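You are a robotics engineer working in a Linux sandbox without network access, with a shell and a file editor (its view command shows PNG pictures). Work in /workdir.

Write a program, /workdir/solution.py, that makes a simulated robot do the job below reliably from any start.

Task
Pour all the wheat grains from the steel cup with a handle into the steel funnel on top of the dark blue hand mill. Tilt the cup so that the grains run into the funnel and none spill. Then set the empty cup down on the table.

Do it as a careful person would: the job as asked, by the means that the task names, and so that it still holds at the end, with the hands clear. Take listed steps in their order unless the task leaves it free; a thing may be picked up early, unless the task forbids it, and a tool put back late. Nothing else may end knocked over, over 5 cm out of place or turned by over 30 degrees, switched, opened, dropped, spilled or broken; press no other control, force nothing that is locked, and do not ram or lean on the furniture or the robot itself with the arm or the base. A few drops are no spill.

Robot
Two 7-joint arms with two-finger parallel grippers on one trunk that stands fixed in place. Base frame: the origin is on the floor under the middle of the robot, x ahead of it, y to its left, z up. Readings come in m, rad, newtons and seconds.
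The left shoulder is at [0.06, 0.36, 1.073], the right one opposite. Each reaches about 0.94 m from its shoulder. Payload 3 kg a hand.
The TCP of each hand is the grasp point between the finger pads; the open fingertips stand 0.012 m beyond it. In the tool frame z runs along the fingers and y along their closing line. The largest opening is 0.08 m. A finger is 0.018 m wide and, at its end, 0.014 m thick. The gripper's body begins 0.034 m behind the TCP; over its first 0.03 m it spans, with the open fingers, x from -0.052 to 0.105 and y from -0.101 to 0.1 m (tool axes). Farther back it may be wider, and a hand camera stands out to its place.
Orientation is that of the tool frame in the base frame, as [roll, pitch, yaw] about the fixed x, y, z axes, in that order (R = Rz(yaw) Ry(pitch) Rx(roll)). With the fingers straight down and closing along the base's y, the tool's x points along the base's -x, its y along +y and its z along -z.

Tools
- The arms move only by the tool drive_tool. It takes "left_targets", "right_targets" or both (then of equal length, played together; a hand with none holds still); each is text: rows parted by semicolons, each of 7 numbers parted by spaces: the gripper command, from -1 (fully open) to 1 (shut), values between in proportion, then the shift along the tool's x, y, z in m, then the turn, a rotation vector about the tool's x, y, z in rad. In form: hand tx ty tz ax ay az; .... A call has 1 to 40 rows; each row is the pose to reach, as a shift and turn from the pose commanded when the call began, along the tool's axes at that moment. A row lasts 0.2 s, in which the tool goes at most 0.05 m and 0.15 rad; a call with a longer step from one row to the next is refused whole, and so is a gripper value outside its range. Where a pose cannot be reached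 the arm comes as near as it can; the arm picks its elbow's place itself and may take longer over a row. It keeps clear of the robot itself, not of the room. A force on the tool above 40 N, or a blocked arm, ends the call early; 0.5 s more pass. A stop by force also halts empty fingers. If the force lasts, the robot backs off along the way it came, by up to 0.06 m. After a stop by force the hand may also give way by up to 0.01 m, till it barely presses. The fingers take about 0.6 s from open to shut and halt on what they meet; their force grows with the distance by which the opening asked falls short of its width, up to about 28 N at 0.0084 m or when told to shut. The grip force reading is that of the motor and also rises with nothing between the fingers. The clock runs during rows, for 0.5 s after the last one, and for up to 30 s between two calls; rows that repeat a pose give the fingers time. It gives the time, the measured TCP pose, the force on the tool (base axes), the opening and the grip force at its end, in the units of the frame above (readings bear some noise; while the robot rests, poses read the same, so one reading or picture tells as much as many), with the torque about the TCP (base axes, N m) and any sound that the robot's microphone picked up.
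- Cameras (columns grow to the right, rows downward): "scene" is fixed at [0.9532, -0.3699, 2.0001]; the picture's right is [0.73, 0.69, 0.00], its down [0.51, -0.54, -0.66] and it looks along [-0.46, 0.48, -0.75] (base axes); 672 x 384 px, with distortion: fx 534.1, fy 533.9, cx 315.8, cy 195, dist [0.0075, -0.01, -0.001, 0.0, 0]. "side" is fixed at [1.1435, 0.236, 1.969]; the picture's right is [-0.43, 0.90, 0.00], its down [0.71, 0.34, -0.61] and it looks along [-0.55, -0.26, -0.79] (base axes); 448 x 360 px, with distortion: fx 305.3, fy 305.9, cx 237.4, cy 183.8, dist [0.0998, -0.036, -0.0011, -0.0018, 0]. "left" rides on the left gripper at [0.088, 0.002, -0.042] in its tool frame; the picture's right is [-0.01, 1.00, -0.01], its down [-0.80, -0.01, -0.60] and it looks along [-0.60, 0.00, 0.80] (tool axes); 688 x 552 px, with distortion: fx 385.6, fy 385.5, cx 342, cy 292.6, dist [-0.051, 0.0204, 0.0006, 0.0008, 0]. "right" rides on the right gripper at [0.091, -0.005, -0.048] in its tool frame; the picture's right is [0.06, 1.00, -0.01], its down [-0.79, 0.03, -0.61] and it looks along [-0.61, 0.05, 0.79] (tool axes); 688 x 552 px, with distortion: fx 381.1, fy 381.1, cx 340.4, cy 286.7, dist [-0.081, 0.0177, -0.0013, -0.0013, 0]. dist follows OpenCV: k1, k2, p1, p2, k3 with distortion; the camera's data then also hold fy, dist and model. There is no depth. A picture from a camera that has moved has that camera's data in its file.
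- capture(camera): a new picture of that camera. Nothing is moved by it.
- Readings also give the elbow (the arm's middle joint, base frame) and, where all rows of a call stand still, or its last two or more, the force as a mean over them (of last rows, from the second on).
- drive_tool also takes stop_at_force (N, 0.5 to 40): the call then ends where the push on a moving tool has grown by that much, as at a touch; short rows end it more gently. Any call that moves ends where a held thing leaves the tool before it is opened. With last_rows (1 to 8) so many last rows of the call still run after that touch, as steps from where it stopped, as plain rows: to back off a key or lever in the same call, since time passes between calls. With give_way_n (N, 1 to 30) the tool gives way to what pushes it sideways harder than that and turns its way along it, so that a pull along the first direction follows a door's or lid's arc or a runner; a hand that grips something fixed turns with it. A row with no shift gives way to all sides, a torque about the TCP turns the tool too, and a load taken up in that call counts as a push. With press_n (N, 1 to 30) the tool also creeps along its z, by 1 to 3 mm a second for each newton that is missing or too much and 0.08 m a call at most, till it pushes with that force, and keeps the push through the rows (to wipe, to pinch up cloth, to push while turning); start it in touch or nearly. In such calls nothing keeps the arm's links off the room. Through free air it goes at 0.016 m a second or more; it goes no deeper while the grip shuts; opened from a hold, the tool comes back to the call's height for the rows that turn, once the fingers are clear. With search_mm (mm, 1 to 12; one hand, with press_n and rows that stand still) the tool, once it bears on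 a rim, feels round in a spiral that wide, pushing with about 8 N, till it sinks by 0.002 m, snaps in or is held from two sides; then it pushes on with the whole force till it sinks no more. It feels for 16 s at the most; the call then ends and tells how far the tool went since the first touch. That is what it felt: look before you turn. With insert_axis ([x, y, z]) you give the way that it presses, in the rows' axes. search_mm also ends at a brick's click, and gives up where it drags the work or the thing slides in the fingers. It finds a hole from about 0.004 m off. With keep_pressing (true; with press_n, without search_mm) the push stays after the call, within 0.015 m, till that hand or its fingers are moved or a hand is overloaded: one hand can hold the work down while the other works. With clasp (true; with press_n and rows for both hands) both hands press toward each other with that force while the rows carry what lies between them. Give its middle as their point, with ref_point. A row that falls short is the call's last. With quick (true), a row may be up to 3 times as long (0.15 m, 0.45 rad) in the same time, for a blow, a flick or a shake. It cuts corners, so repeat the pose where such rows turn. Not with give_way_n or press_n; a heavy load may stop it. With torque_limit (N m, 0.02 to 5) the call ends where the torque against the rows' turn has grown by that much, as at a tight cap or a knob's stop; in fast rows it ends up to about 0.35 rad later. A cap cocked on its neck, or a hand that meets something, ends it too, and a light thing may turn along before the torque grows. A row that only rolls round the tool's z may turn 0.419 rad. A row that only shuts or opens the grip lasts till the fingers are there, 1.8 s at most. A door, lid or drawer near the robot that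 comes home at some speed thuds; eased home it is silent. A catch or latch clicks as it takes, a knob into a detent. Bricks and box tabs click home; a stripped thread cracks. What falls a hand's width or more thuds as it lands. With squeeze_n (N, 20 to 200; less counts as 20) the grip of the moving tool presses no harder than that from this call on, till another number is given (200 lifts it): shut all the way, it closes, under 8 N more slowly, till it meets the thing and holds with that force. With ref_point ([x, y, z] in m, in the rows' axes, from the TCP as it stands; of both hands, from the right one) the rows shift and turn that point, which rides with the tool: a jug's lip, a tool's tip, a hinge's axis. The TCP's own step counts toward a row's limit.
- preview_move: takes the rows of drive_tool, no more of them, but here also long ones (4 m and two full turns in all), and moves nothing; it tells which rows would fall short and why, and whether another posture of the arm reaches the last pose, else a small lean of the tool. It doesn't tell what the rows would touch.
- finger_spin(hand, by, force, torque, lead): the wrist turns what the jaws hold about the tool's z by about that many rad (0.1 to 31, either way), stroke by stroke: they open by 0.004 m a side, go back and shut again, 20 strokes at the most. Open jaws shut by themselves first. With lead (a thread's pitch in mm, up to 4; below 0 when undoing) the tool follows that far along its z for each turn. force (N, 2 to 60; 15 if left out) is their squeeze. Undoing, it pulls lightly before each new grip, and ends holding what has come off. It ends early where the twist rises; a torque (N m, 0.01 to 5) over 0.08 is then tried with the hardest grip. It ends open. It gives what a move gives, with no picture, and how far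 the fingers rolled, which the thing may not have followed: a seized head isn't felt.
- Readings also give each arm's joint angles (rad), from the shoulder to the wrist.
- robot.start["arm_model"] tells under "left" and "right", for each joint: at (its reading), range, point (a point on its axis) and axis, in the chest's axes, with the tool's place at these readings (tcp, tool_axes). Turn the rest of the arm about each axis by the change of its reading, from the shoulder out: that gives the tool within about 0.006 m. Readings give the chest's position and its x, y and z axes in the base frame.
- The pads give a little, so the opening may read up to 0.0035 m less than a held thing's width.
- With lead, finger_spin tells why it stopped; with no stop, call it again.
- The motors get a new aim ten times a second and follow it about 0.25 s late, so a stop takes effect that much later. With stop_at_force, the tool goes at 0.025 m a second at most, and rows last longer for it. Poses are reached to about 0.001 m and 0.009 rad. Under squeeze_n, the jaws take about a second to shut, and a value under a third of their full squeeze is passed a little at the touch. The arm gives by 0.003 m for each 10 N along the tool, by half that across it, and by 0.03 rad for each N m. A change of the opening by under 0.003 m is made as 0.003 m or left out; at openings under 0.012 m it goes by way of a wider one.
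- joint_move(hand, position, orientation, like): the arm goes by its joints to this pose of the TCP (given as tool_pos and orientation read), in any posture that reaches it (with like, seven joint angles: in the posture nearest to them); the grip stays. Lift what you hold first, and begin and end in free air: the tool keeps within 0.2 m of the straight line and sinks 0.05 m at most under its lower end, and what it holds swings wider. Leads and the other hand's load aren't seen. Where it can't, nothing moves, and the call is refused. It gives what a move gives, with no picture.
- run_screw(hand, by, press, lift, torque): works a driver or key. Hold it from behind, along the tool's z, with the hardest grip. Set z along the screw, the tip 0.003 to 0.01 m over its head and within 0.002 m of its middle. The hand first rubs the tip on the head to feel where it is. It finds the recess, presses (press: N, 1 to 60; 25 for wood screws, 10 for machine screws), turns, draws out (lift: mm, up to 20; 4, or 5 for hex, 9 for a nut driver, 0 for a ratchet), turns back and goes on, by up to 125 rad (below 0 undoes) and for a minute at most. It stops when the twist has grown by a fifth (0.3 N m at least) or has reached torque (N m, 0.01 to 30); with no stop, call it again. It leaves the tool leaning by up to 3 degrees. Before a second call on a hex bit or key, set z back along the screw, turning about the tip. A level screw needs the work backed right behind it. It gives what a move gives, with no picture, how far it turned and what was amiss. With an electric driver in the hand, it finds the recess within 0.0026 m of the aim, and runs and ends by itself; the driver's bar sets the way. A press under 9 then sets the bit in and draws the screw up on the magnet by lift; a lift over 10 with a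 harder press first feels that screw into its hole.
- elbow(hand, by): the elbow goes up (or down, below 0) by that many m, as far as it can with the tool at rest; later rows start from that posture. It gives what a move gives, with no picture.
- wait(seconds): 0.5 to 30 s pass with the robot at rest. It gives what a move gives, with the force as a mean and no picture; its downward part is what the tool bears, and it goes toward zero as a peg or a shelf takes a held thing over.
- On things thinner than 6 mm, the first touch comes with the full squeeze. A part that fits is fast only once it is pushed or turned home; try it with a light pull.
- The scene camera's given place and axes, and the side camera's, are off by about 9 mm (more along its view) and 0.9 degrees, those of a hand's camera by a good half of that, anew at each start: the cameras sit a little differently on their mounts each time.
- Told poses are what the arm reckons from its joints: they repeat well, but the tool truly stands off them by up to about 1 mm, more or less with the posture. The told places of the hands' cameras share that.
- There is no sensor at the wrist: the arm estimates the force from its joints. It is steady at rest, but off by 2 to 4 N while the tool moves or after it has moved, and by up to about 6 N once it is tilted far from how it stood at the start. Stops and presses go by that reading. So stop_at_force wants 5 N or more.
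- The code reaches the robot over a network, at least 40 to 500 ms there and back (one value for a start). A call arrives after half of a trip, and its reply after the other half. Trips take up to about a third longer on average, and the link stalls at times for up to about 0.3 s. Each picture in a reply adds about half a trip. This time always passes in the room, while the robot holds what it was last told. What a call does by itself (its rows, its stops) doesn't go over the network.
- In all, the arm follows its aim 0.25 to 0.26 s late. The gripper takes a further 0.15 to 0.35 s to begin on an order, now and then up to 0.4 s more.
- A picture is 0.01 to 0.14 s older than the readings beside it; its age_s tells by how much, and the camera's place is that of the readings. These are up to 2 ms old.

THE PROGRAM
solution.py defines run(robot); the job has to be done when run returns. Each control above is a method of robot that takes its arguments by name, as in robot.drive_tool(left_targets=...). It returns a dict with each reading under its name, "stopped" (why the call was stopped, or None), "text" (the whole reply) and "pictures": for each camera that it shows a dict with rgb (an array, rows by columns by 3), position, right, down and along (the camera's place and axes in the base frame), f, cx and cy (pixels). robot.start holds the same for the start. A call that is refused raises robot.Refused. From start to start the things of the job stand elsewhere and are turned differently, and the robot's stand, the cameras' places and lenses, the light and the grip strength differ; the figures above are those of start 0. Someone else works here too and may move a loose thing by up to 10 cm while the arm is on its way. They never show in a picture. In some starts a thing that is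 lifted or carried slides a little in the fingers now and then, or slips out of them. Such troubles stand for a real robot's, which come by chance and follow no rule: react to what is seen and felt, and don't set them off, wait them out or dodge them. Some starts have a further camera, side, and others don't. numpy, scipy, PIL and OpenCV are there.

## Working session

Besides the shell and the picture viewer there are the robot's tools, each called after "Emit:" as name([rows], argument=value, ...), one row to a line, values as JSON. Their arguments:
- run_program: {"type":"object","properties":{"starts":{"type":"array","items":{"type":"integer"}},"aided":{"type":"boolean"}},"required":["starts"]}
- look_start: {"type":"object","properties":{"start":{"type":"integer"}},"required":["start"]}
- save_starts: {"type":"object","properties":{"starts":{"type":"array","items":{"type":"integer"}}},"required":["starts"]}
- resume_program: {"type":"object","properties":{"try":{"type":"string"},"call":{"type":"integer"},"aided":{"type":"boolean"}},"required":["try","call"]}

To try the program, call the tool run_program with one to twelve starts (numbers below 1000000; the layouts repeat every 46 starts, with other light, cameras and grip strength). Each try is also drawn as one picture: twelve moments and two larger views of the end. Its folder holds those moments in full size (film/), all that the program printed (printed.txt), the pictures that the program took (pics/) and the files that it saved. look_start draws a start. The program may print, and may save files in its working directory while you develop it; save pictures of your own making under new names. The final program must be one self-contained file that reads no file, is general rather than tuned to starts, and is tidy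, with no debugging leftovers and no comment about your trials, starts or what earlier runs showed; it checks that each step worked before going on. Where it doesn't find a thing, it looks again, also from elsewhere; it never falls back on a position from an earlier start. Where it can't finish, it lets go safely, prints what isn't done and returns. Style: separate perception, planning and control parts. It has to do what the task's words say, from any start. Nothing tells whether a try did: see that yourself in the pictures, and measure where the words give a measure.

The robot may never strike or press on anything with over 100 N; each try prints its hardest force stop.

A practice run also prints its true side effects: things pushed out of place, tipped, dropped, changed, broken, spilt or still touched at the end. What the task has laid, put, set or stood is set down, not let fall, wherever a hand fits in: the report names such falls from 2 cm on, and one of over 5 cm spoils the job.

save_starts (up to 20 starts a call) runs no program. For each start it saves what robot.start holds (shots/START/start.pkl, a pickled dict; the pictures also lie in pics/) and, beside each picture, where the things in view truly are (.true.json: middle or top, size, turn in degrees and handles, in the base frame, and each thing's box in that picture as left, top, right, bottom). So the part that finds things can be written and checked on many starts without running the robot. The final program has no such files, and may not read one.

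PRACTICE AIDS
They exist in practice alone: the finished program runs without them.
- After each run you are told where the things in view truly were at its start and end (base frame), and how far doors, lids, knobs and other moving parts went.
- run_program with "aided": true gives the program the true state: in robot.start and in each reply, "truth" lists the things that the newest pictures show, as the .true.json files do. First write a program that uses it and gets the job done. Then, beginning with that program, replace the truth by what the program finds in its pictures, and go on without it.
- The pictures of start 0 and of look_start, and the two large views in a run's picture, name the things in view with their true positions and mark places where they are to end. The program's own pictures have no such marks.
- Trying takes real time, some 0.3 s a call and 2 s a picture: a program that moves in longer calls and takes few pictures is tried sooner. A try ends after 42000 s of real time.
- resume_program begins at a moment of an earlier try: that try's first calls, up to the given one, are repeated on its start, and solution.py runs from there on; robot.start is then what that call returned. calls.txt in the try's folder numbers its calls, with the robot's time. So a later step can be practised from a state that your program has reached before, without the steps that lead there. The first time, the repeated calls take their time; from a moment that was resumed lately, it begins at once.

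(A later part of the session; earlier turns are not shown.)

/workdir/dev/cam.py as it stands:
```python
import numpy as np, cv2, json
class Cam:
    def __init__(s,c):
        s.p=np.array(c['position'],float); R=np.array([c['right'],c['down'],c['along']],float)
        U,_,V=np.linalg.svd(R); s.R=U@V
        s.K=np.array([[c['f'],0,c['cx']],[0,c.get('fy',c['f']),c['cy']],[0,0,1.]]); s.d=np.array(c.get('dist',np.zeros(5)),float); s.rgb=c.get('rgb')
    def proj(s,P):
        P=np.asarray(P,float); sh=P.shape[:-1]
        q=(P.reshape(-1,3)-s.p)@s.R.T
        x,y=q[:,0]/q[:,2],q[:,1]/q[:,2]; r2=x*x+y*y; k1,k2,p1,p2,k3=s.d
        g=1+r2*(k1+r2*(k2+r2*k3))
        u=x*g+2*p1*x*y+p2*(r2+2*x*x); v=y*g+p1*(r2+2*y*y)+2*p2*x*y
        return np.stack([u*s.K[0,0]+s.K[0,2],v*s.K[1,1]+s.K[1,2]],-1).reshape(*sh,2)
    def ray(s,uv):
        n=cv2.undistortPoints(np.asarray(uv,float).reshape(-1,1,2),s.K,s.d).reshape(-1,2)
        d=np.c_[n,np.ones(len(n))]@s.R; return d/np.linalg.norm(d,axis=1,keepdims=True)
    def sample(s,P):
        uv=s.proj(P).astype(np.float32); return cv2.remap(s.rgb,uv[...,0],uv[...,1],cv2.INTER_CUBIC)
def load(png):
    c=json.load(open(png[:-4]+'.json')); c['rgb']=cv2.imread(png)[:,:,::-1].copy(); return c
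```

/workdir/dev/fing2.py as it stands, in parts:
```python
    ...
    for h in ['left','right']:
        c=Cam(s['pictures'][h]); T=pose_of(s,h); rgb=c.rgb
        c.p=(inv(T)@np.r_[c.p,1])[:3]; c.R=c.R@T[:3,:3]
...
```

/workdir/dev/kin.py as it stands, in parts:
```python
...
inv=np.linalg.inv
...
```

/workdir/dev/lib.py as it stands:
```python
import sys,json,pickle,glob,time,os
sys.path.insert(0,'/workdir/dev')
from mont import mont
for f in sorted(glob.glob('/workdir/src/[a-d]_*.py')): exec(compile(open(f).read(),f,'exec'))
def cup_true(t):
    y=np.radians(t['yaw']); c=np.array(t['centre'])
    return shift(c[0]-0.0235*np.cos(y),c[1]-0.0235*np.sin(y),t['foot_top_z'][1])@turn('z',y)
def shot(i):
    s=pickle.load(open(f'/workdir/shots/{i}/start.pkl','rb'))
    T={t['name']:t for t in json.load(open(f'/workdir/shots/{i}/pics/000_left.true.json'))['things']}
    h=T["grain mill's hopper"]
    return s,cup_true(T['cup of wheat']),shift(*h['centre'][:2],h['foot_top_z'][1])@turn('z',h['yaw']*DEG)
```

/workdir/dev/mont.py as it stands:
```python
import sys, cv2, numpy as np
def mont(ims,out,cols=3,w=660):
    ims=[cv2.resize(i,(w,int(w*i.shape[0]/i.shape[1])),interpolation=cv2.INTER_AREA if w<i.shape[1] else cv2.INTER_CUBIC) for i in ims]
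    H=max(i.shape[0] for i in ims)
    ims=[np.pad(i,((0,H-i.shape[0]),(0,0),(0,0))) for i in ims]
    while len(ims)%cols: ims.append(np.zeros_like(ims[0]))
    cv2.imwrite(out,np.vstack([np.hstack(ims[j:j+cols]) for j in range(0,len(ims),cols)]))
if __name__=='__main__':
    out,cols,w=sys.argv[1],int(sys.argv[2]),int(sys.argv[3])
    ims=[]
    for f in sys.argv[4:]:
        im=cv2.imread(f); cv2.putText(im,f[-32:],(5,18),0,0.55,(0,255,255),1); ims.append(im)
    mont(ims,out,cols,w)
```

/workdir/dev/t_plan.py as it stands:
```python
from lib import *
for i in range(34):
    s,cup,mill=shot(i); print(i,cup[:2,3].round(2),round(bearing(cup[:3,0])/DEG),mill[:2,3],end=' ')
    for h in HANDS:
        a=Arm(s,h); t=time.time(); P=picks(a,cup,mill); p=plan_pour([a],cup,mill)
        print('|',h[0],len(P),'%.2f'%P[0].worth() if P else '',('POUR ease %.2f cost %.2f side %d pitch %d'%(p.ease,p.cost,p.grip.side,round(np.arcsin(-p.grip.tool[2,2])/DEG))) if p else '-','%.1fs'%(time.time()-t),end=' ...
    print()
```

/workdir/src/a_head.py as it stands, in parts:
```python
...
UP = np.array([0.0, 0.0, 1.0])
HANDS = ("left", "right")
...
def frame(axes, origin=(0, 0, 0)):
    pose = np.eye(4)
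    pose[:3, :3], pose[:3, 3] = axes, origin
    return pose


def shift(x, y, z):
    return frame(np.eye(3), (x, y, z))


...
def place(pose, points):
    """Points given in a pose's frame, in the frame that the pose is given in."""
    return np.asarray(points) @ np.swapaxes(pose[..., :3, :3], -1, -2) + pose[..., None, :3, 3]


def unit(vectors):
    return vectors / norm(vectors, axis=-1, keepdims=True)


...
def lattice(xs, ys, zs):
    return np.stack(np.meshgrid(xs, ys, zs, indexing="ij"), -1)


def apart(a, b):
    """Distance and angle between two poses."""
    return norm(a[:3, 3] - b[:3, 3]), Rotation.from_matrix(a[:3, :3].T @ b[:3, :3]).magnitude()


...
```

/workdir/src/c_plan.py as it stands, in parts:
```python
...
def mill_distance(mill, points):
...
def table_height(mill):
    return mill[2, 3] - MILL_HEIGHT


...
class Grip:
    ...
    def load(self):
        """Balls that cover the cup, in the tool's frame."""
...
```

View /workdir/viz/m.png

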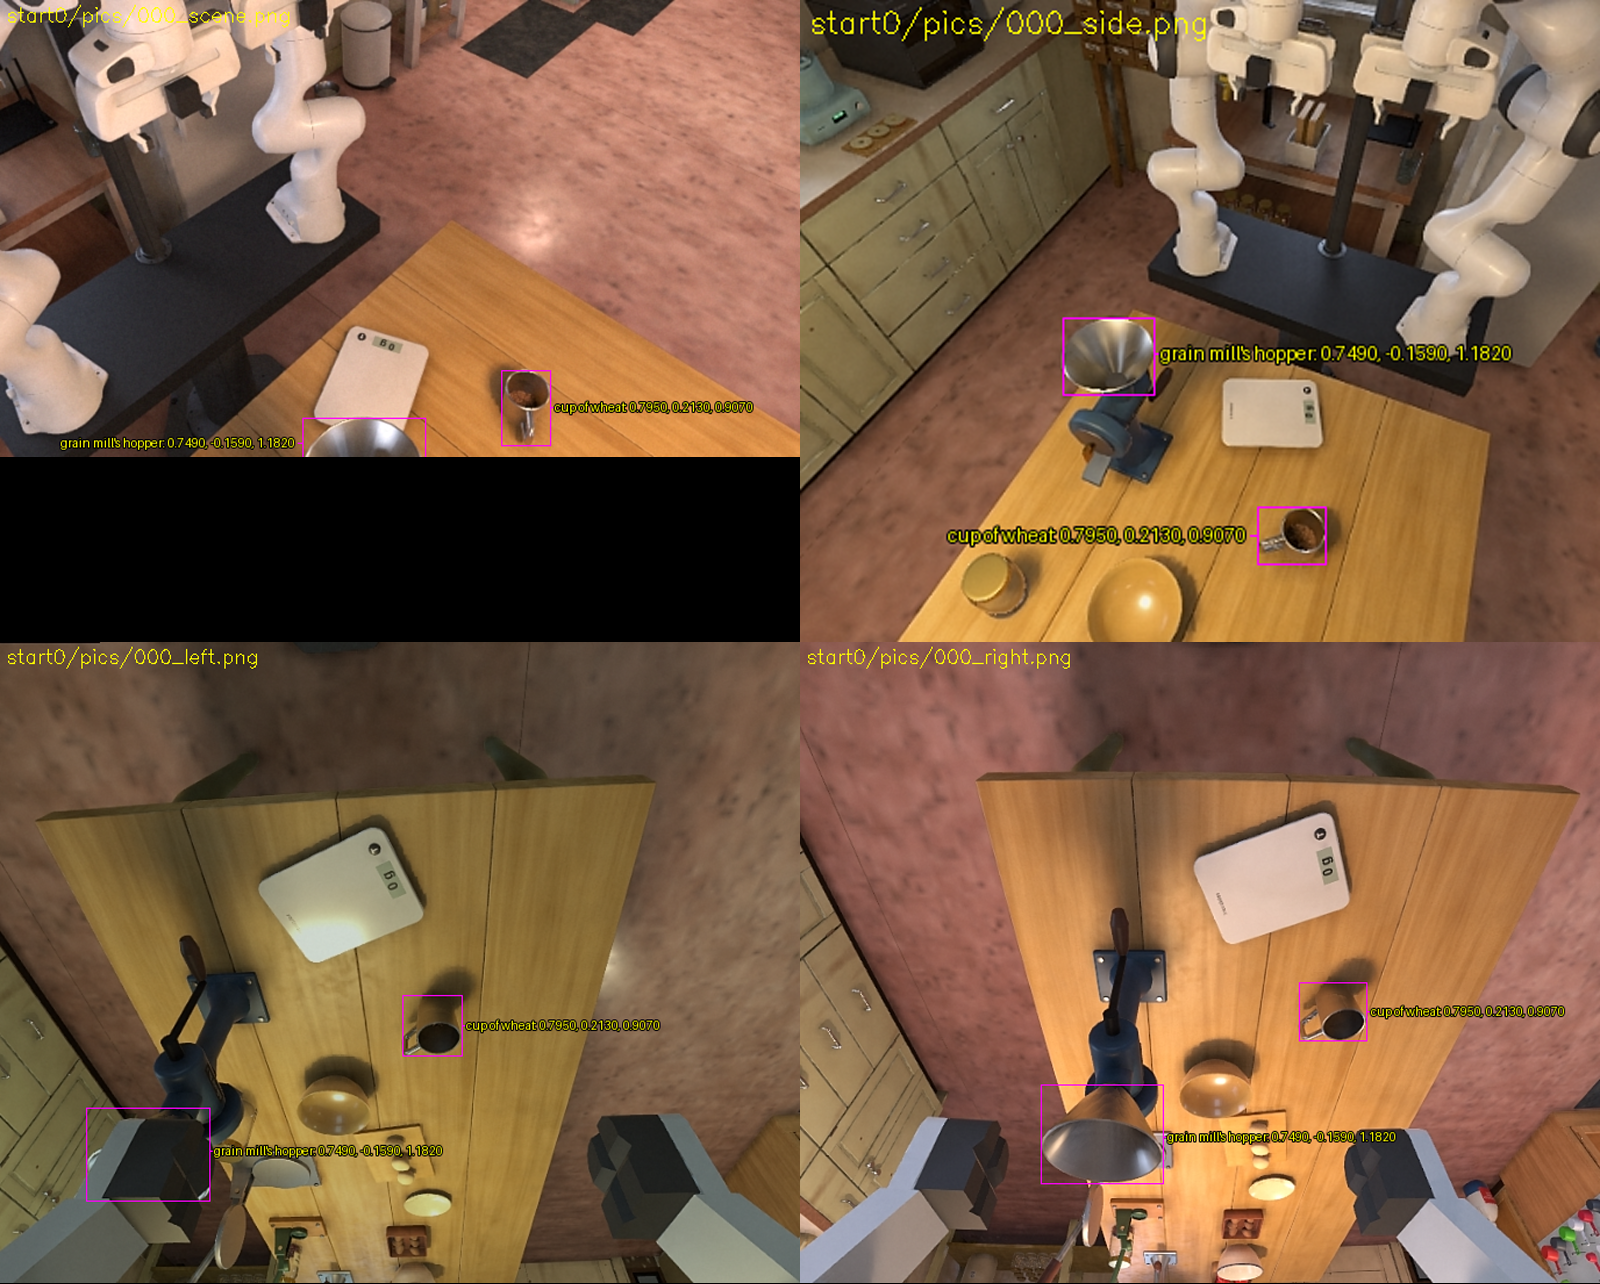

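```bash
cd /workdir && python3 dev/t_plan.py
```

```text
0 [0.78 0.23] -48 [ 0.749 -0.159] | l 129 1.00 - 0.7s | r 4 -0.03 POUR ease 0.47 cost 0.51 side -1 pitch 38 0.4s 
1 [0.8  0.37] -145 [ 0.706 -0.183] | l 81 1.00 - 0.6s | r 0  - 0.2s 
2 [0.62 0.18] -86 [ 0.67  -0.148] | l 149 1.00 - 0.8s | r 61 1.00 POUR ease 1.00 cost 0.01 side -1 pitch 60 1.0s 
3 [0.67 0.21] 67 [ 0.753 -0.345] | l 149 1.00 - 0.6s | r 69 1.00 POUR ease 1.00 cost 0.10 side -1 pitch 50 0.8s 
4 [0.75 0.23] -15 [ 0.611 -0.264] | l 138 1.00 - 0.7s | r 13 0.69 POUR ease 0.78 cost 0.10 side 1 pitch 50 0.5s 
5 [0.69 0.1 ] -44 [ 0.735 -0.132] | l 132 1.00 - 0.6s | r 53 1.00 - 0.6s 
6 [0.85 0.32] -62 [ 0.717 -0.139] | l 90 1.00 - 0.7s | r 0  - 0.2s 
7 [0.78 0.38] -66 [ 0.715 -0.257] | l 122 1.00 - 0.6s | r 0  - 0.2s 
8 [0.67 0.23] 76 [ 0.667 -0.213] | l 148 1.00 - 0.7s | r 61 1.00 POUR ease 1.00 cost 0.01 side -1 pitch 60 1.0s 
9 [0.67 0.12] 9 [ 0.666 -0.1  ] | l 108 1.00 - 0.7s | r 23 1.00 POUR ease 0.94 cost 0.01 side -1 pitch 60 0.6s 
10 [ 0.84 -0.04] -175 [ 0.691 -0.177] | l 9 0.90 - 0.4s | r 0  - 0.2s 
11 [0.39 0.17] -156 [ 0.661 -0.249] | l 150 1.00 - 0.7s | r 145 1.00 POUR ease 1.00 cost 0.01 side -1 pitch 60 1.0s 
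12 [0.67 0.12] 118 [ 0.651 -0.207] | l 127 1.00 - 0.6s | r 44 1.00 POUR ease 1.00 cost 0.17 side 1 pitch 69 0.8s 
13 [0.76 0.19] 120 [ 0.728 -0.211] | l 108 1.00 - 0.7s | r 17 0.90 - 0.5s 
14 [0.53 0.44] 130 [ 0.673 -0.18 ] | l 164 1.00 - 0.7s | r 6 0.07 POUR ease 0.16 cost 0.60 side -1 pitch 38 0.4s 
15 [0.47 0.51] 52 [ 0.7   -0.087] | l 166 1.00 - 0.7s | r 0  - 0.2s 
16 [0.6  0.41] -97 [ 0.643 -0.243] | l 161 1.00 - 0.7s | r 0  - 0.2s 
17 [ 0.81 -0.03] -65 [ 0.637 -0.264] | l 59 1.00 - 0.6s | r 20 1.00 POUR ease -0.06 cost 0.29 side 1 pitch 69 0.5s 
18 [0.74 0.25] 126 [ 0.693 -0.184] | l 119 1.00 - 0.7s | r 10 0.62 - 0.4s 
19 [0.63 0.29] 153 [ 0.664 -0.155] | l 150 1.00 - 0.7s | r 32 1.00 POUR ease 0.29 cost 0.17 side 1 pitch 69 0.8s 
20 [0.77 0.19] -92 [ 0.733 -0.075] | l 104 1.00 - 0.7s | r 3 0.19 POUR ease 0.11 cost 0.10 side -1 pitch 50 0.3s 
21 [0.7  0.36] 115 [ 0.677 -0.178] | l 140 1.00 - 0.7s | r 0  - 0.2s 
22 [0.54 0.32] 81 [ 0.73  -0.154] | l 167 1.00 - 0.7s | r 72 1.00 POUR ease 1.00 cost 0.10 side -1 pitch 50 0.8s 
23 [0.73 0.4 ] -37 [ 0.711 -0.083] | l 148 1.00 - 0.7s | r 0  - 0.2s 
24 [0.71 0.16] -138 [ 0.686 -0.085] | l 107 1.00 - 0.7s | r 5 0.71 POUR ease 0.75 cost 0.10 side -1 pitch 50 0.4s 
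25 [0.69 0.46] 79 [ 0.726 -0.086] | l 148 1.00 - 0.7s | r 0  - 0.2s 
26 [0.86 0.25] 138 [ 0.715 -0.265] | l 43 1.00 - 0.6s | r 0  - 0.2s 
27 [0.64 0.26] 104 [ 0.741 -0.16 ] | l 150 1.00 - 0.7s | r 49 1.00 POUR ease 0.88 cost 0.20 side -1 pitch 50 0.7s 
28 [0.74 0.31] -8 [ 0.734 -0.096] | l 147 1.00 - 0.7s | r 0  - 0.2s 
29 [ 0.66 -0.03] -100 [ 0.684 -0.214] | l 114 1.00 - 0.7s | r 42 1.00 POUR ease 1.00 cost 0.51 side -1 pitch 38 0.7s 
30 [0.7  0.32] -17 [ 0.714 -0.101] | l 152 1.00 - 0.7s | r 4 -0.08 POUR ease -0.14 cost 0.69 side -1 pitch 38 0.4s 
31 [0.73 0.22] 85 [ 0.732 -0.082] | l 112 1.00 - 0.7s | r 11 0.81 POUR ease 0.67 cost 0.20 side -1 pitch 50 0.5s 
32 [0.8  0.19] -36 [ 0.675 -0.19 ] | l 118 1.00 - 0.7s | r 6 0.22 POUR ease -0.05 cost 0.29 side -1 pitch 50 0.4s 
33 [0.77 0.04] 150 [ 0.747 -0.068] | l 7 0.59 - 0.4s | r 1 -0.23 - 0.3s 
```

```bash
cd /workdir && cat > dev/t_rect.py <<'E'
from lib import *
from cam import Cam
ims=[]
for i in range(34):
    s,cup,mill=shot(i)
    c=Cam(s['pictures'][sys.argv[1]])
    P=lattice(np.arange(1.15,0.15,-0.004),np.arange(0.65,-0.45,-0.004),[table_height(mill)])[:,:,0]
    im=c.sample(P)[:,:,::-1].copy()
    f=lambda x,y:(int((0.65-y)/0.004),int((1.15-x)/0.004))
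    cv2.circle(im,f(*cup[:2,3]),9,(0,255,0),1); cv2.circle(im,f(*mill[:2,3]),19,(0,0,255),1)
    cv2.circle(im,f(0.06,-0.36),int(0.78/0.004),(255,255,0),1)
    cv2.putText(im,str(i),(3,15),0,0.5,(255,255,255),1); ims.append(im)
mont(ims,'viz/m.png',7,ims[0].shape[1])
E
python3 dev/t_rect.py left
```

```text
(no output)
```

View /workdir/viz/m.png

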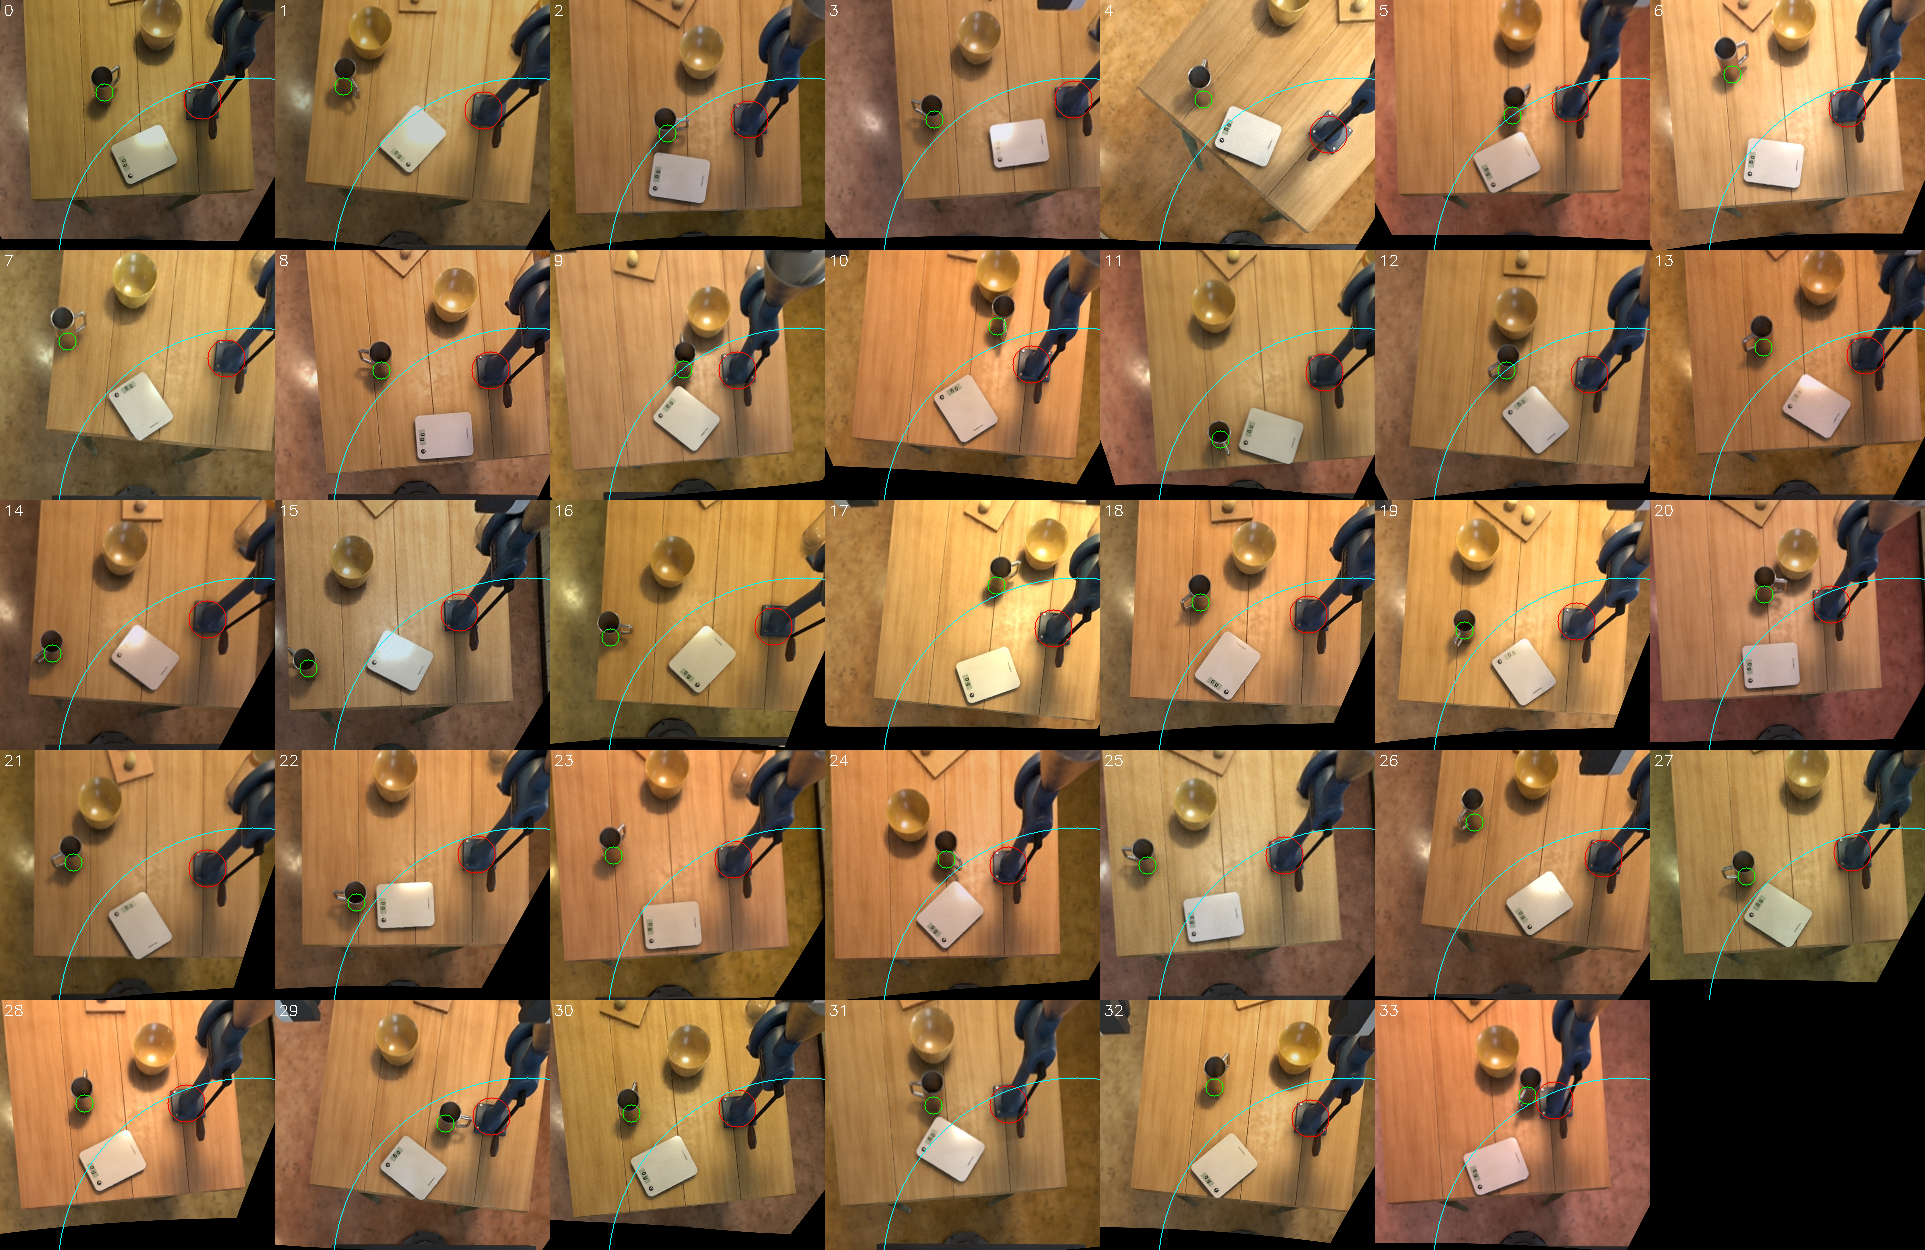

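```bash
cd /workdir && ls runs/007_start1/pics | head -20; ls runs/004_start24 runs/003_start2; python3 dev/mont.py viz/m.png 3 660 $(ls runs/007_start1/pics/*left.png | sed -n '2,3p') $(ls runs/007_start16/pics/*left.png | sed -n '3p') $(ls runs/007_start27/pics/*left.png | sed -n '3p') $(ls runs/003_start2/pics/*.png | sed -n '5,9p')
```

```text
000_left.json
000_left.png
000_right.json
000_right.png
000_scene.json
000_scene.png
000_side.json
000_side.png
004_left.json
004_left.png
014_left.json
014_left.png
025_left.json
025_left.png
036_left.json
036_left.png
047_left.json
047_left.png
058_left.json
058_left.png
runs/003_start2:
calls.txt
film
film.png
log.pkl
pics
printed.txt
solution.py

runs/004_start24:
a0_left.png
a1_left.png
a2_left.png
a3_left.png
a4_left.png
a4_right.png
calls.txt
film
film.png
p040_left.png
p040_right.png
p040_side.png
p060_left.png
p060_right.png
p060_side.png
p070_left.png
p070_right.png
p070_side.png
p080_left.png
p080_right.png
p080_side.png
p085_left.png
p085_right.png
p085_side.png
p090_left.png
p090_right.png
p090_side.png
p095_left.png
p095_right.png
p095_side.png
p100_left.png
p100_right.png
p100_side.png
p105_left.png
p105_right.png
p105_side.png
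p110_left.png
p110_right.png
p110_side.png
p115_left.png
p115_right.png
p115_side.png
p125_left.png
p125_right.png
p125_side.png
pics
printed.txt
solution.py
z0_left.png
z1_left.png
z2_left.png
```

View /workdir/viz/m.png

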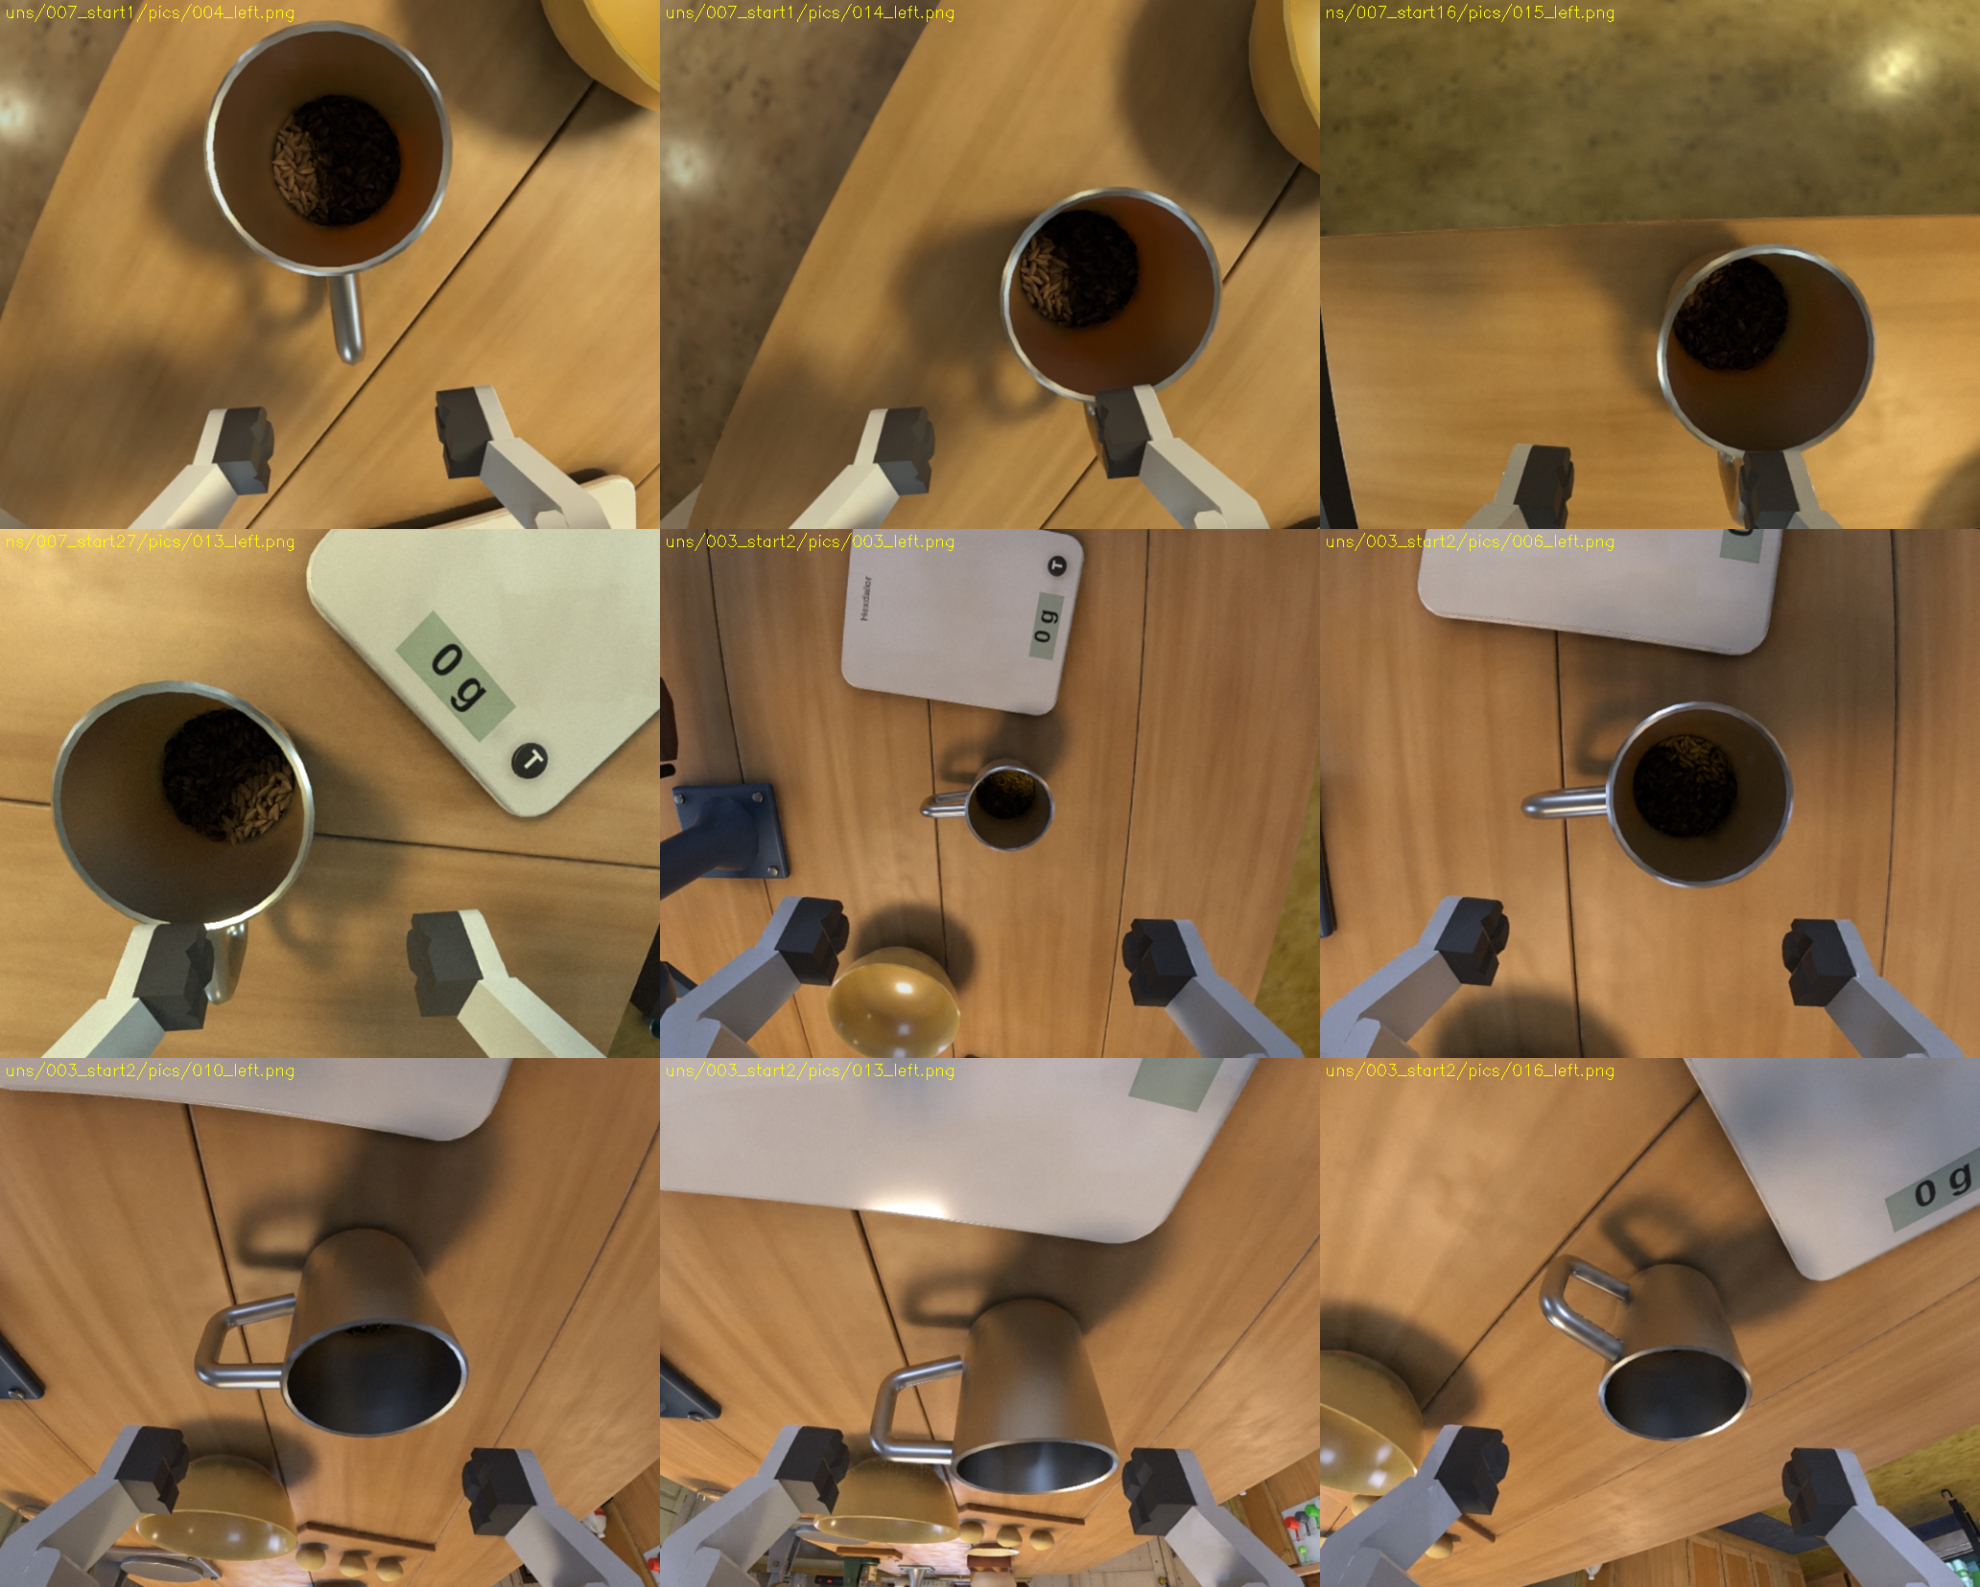

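```bash
cd /workdir && cat > src/b_perception.py <<'E'
# --------------------------------------------------------------------------------------
# Perception
# --------------------------------------------------------------------------------------

def camera_pose(picture):
    axes = np.transpose([picture[name] for name in ("right", "down", "along")])
    return frame(Rotation.from_matrix(axes).as_matrix(), picture["position"])


def tool_pose(reading, name):
    return frame(Rotation.from_euler("xyz", reading[f"{name}_orientation"]).as_matrix(),
                 reading[f"{name}_tool_pos"])


class View:
    """A picture that is read at points in space."""

    def __init__(self, picture, pose=None):
        self.rgb = picture["rgb"].astype(np.float32)
        self.pose = camera_pose(picture) if pose is None else pose
        self.eye = self.pose[:3, 3]
        self.focal = np.array([picture["f"], picture.get("fy", picture["f"])])
        self.middle = np.array([picture["cx"], picture["cy"]])
        self.distortion = picture.get("dist", np.zeros(5))
        self.hidden = np.zeros(self.rgb.shape[:2], np.uint8)

    def pixels(self, points):
        local = place(inv(self.pose), points)
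        x, y = np.moveaxis(local[..., :2] / local[..., 2:].clip(1e-4), -1, 0)
        k1, k2, p1, p2, k3 = self.distortion
        square = x * x + y * y
        near = square < 2
        gain = np.polyval([k3, k2, k1, 1], square.clip(0, 2))
        bent = [x * gain + near * (2 * p1 * x * y + p2 * (square + 2 * x * x)),
                y * gain + near * (2 * p2 * x * y + p1 * (square + 2 * y * y))]
        return (np.stack(bent, -1) * self.focal + self.middle).clip(-1e4, 1e4).astype(np.float32)

    def pixel_size(self, point):
        return norm(point - self.eye) / self.focal[0]

    def hide(self, corners):
        """Leave out what lies behind the convex body with these corners."""
        cv2.fillConvexPoly(self.hidden, cv2.convexHull(self.pixels(corners).astype(np.int32)), 1)

    def read(self, points, blur=0.0):
        """The logarithms of red, green and blue at the points; NaN where they aren't seen."""
        sigma = max(0.8, blur / self.pixel_size(points.reshape(-1, 3).mean(0)))
        tones = np.log(cv2.GaussianBlur(self.rgb, (0, 0), sigma) + 10)
        tones[self.hidden > 0] = np.nan
        pixels = self.pixels(points).reshape(-1, points.shape[-2], 2)
        return cv2.remap(tones, pixels, None, cv2.INTER_LINEAR, borderValue=[np.nan] * 3).reshape(points.shape)


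class HandCamera:
    """A hand's camera, whose place is corrected by where it sees the finger pads."""

    def __init__(self, start, name):
        picture = start["pictures"][name]
        told = inv(tool_pose(start, name)) @ camera_pose(picture)
        view, inner = View(picture, told), start[f"{name}_finger_gap"] / 2
        backs = np.array([[0.009, side * (inner + 0.0103), z]
                          for side in (-1, 1) for z in np.linspace(-0.0055, 0.011, 12)])
        tips = np.array([[0.009, side * (inner + y), 0.0115]
                         for side in (-1, 1) for y in np.linspace(0.003, 0.013, 6)])
        outward = np.sign(backs) * [0, 1, 0]
        error = np.zeros(3)
        for reach, count, step in ((0.021, 29, 0.0012), (0.002, 17, 0.0004)):
            errors = error + cube(reach, count)[:, None]
            across = view.read(errors + backs + step * outward) - view.read(errors + backs - step * outward)
            along = view.read(errors + tips + step * UP) - view.read(errors + tips - step * UP)
            merit = across.min(2).clip(-1, 1).mean(1) + 0.5 * np.abs(along).max(2).clip(0, 0.7).mean(1)
            error = errors[np.nan_to_num(merit).argmax(), 0]
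        self.told = told
        self.mount = shift(*-error) @ told if np.nanmax(merit) > 0.5 else told

    def view(self, picture, gap):
        tool = camera_pose(picture) @ inv(self.told)
        view = View(picture, tool @ self.mount)
        for side in (-1, 1):
            outline = [(-0.002, 0.014), (0.018, 0.014), (0.04, -0.035), (-0.002, -0.035)]
            view.hide(place(tool, [[x, side * (gap / 2 + y), z] for x in (-0.011, 0.011) for y, z in outline]))
        return view


def seen_mean(values, axis=0):
    """The mean of what is seen, and 0 where nothing is."""
    return np.nansum(values, axis) / np.isfinite(values).sum(axis).clip(1)


def blueness(tones):
    return tones[..., 2] - tones[..., 0]


E
python3 - <<'E'
p='/workdir/src/a_head.py'
s=open(p).read()
s=s.replace('''def apart(a, b):''','''def cube(reach, count):
    steps = np.linspace(-reach, reach, count)
    return lattice(steps, steps, steps).reshape(-1, 3)


def apart(a, b):''')
open(p,'w').write(s)
E
cat >> dev/lib.py <<'E'

def start_views(s):
    return {n:(HandCamera(s,n).view(p,0.08) if n in HANDS else View(p)) for n,p in s['pictures'].items()}
def bgr(v): return np.ascontiguousarray(v.rgb[:,:,::-1].astype(np.uint8))
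def dots(im,v,P,col,k=1,r=1):
    for u in v.pixels(np.asarray(P).reshape(-1,3)): cv2.circle(im,(int((u[0]+.5)*k),int((u[1]+.5)*k)),r,col,-1)
def loadpic(png):
    c=json.load(open(png[:-4]+'.json')); c['rgb']=cv2.imread(png)[:,:,::-1].copy(); return c
E
cat > dev/t_model.py <<'E'
from lib import *
ims=[]
for i,n in [(3,'left'),(4,'right'),(9,'left'),(16,'right'),(23,'right'),(0,'side'),(1,'side'),(2,'scene'),(5,'scene'),(8,'scene'),(9,'scene'),(11,'scene'),(12,'scene'),(14,'scene'),(15,'scene')]:
    s,cup,mill=shot(i); v=start_views(s)[n]
    c=place(mill,[0,0,-0.18])[0]; d=unit(c-v.eye); r=unit(np.cross(d,UP)); u=np.cross(r,d)
    a=np.linspace(-0.22,0.22,400); P=c+a[None,:,None]*r-a[:,None,None]*u
    im=(np.nan_to_num(np.exp(v.read(P))-10).clip(0,255)/255)**0.6*255
    im=np.ascontiguousarray(im[:,:,::-1].astype(np.uint8))
    D=np.min([mill_distance(mill,P[::2,::2]+t*unit(P[::2,::2]-v.eye)) for t in np.arange(-0.2,0.2,0.008)],0)
    m=(cv2.resize(D,(400,400))<0).astype(np.uint8)
    cv2.drawContours(im,cv2.findContours(m,cv2.RETR_LIST,cv2.CHAIN_APPROX_NONE)[0],-1,(0,255,0),1); ims.append(im)
mont(ims,'viz/m.png',5,400)
E
python3 dev/t_model.py
```

```text
(no output)
```

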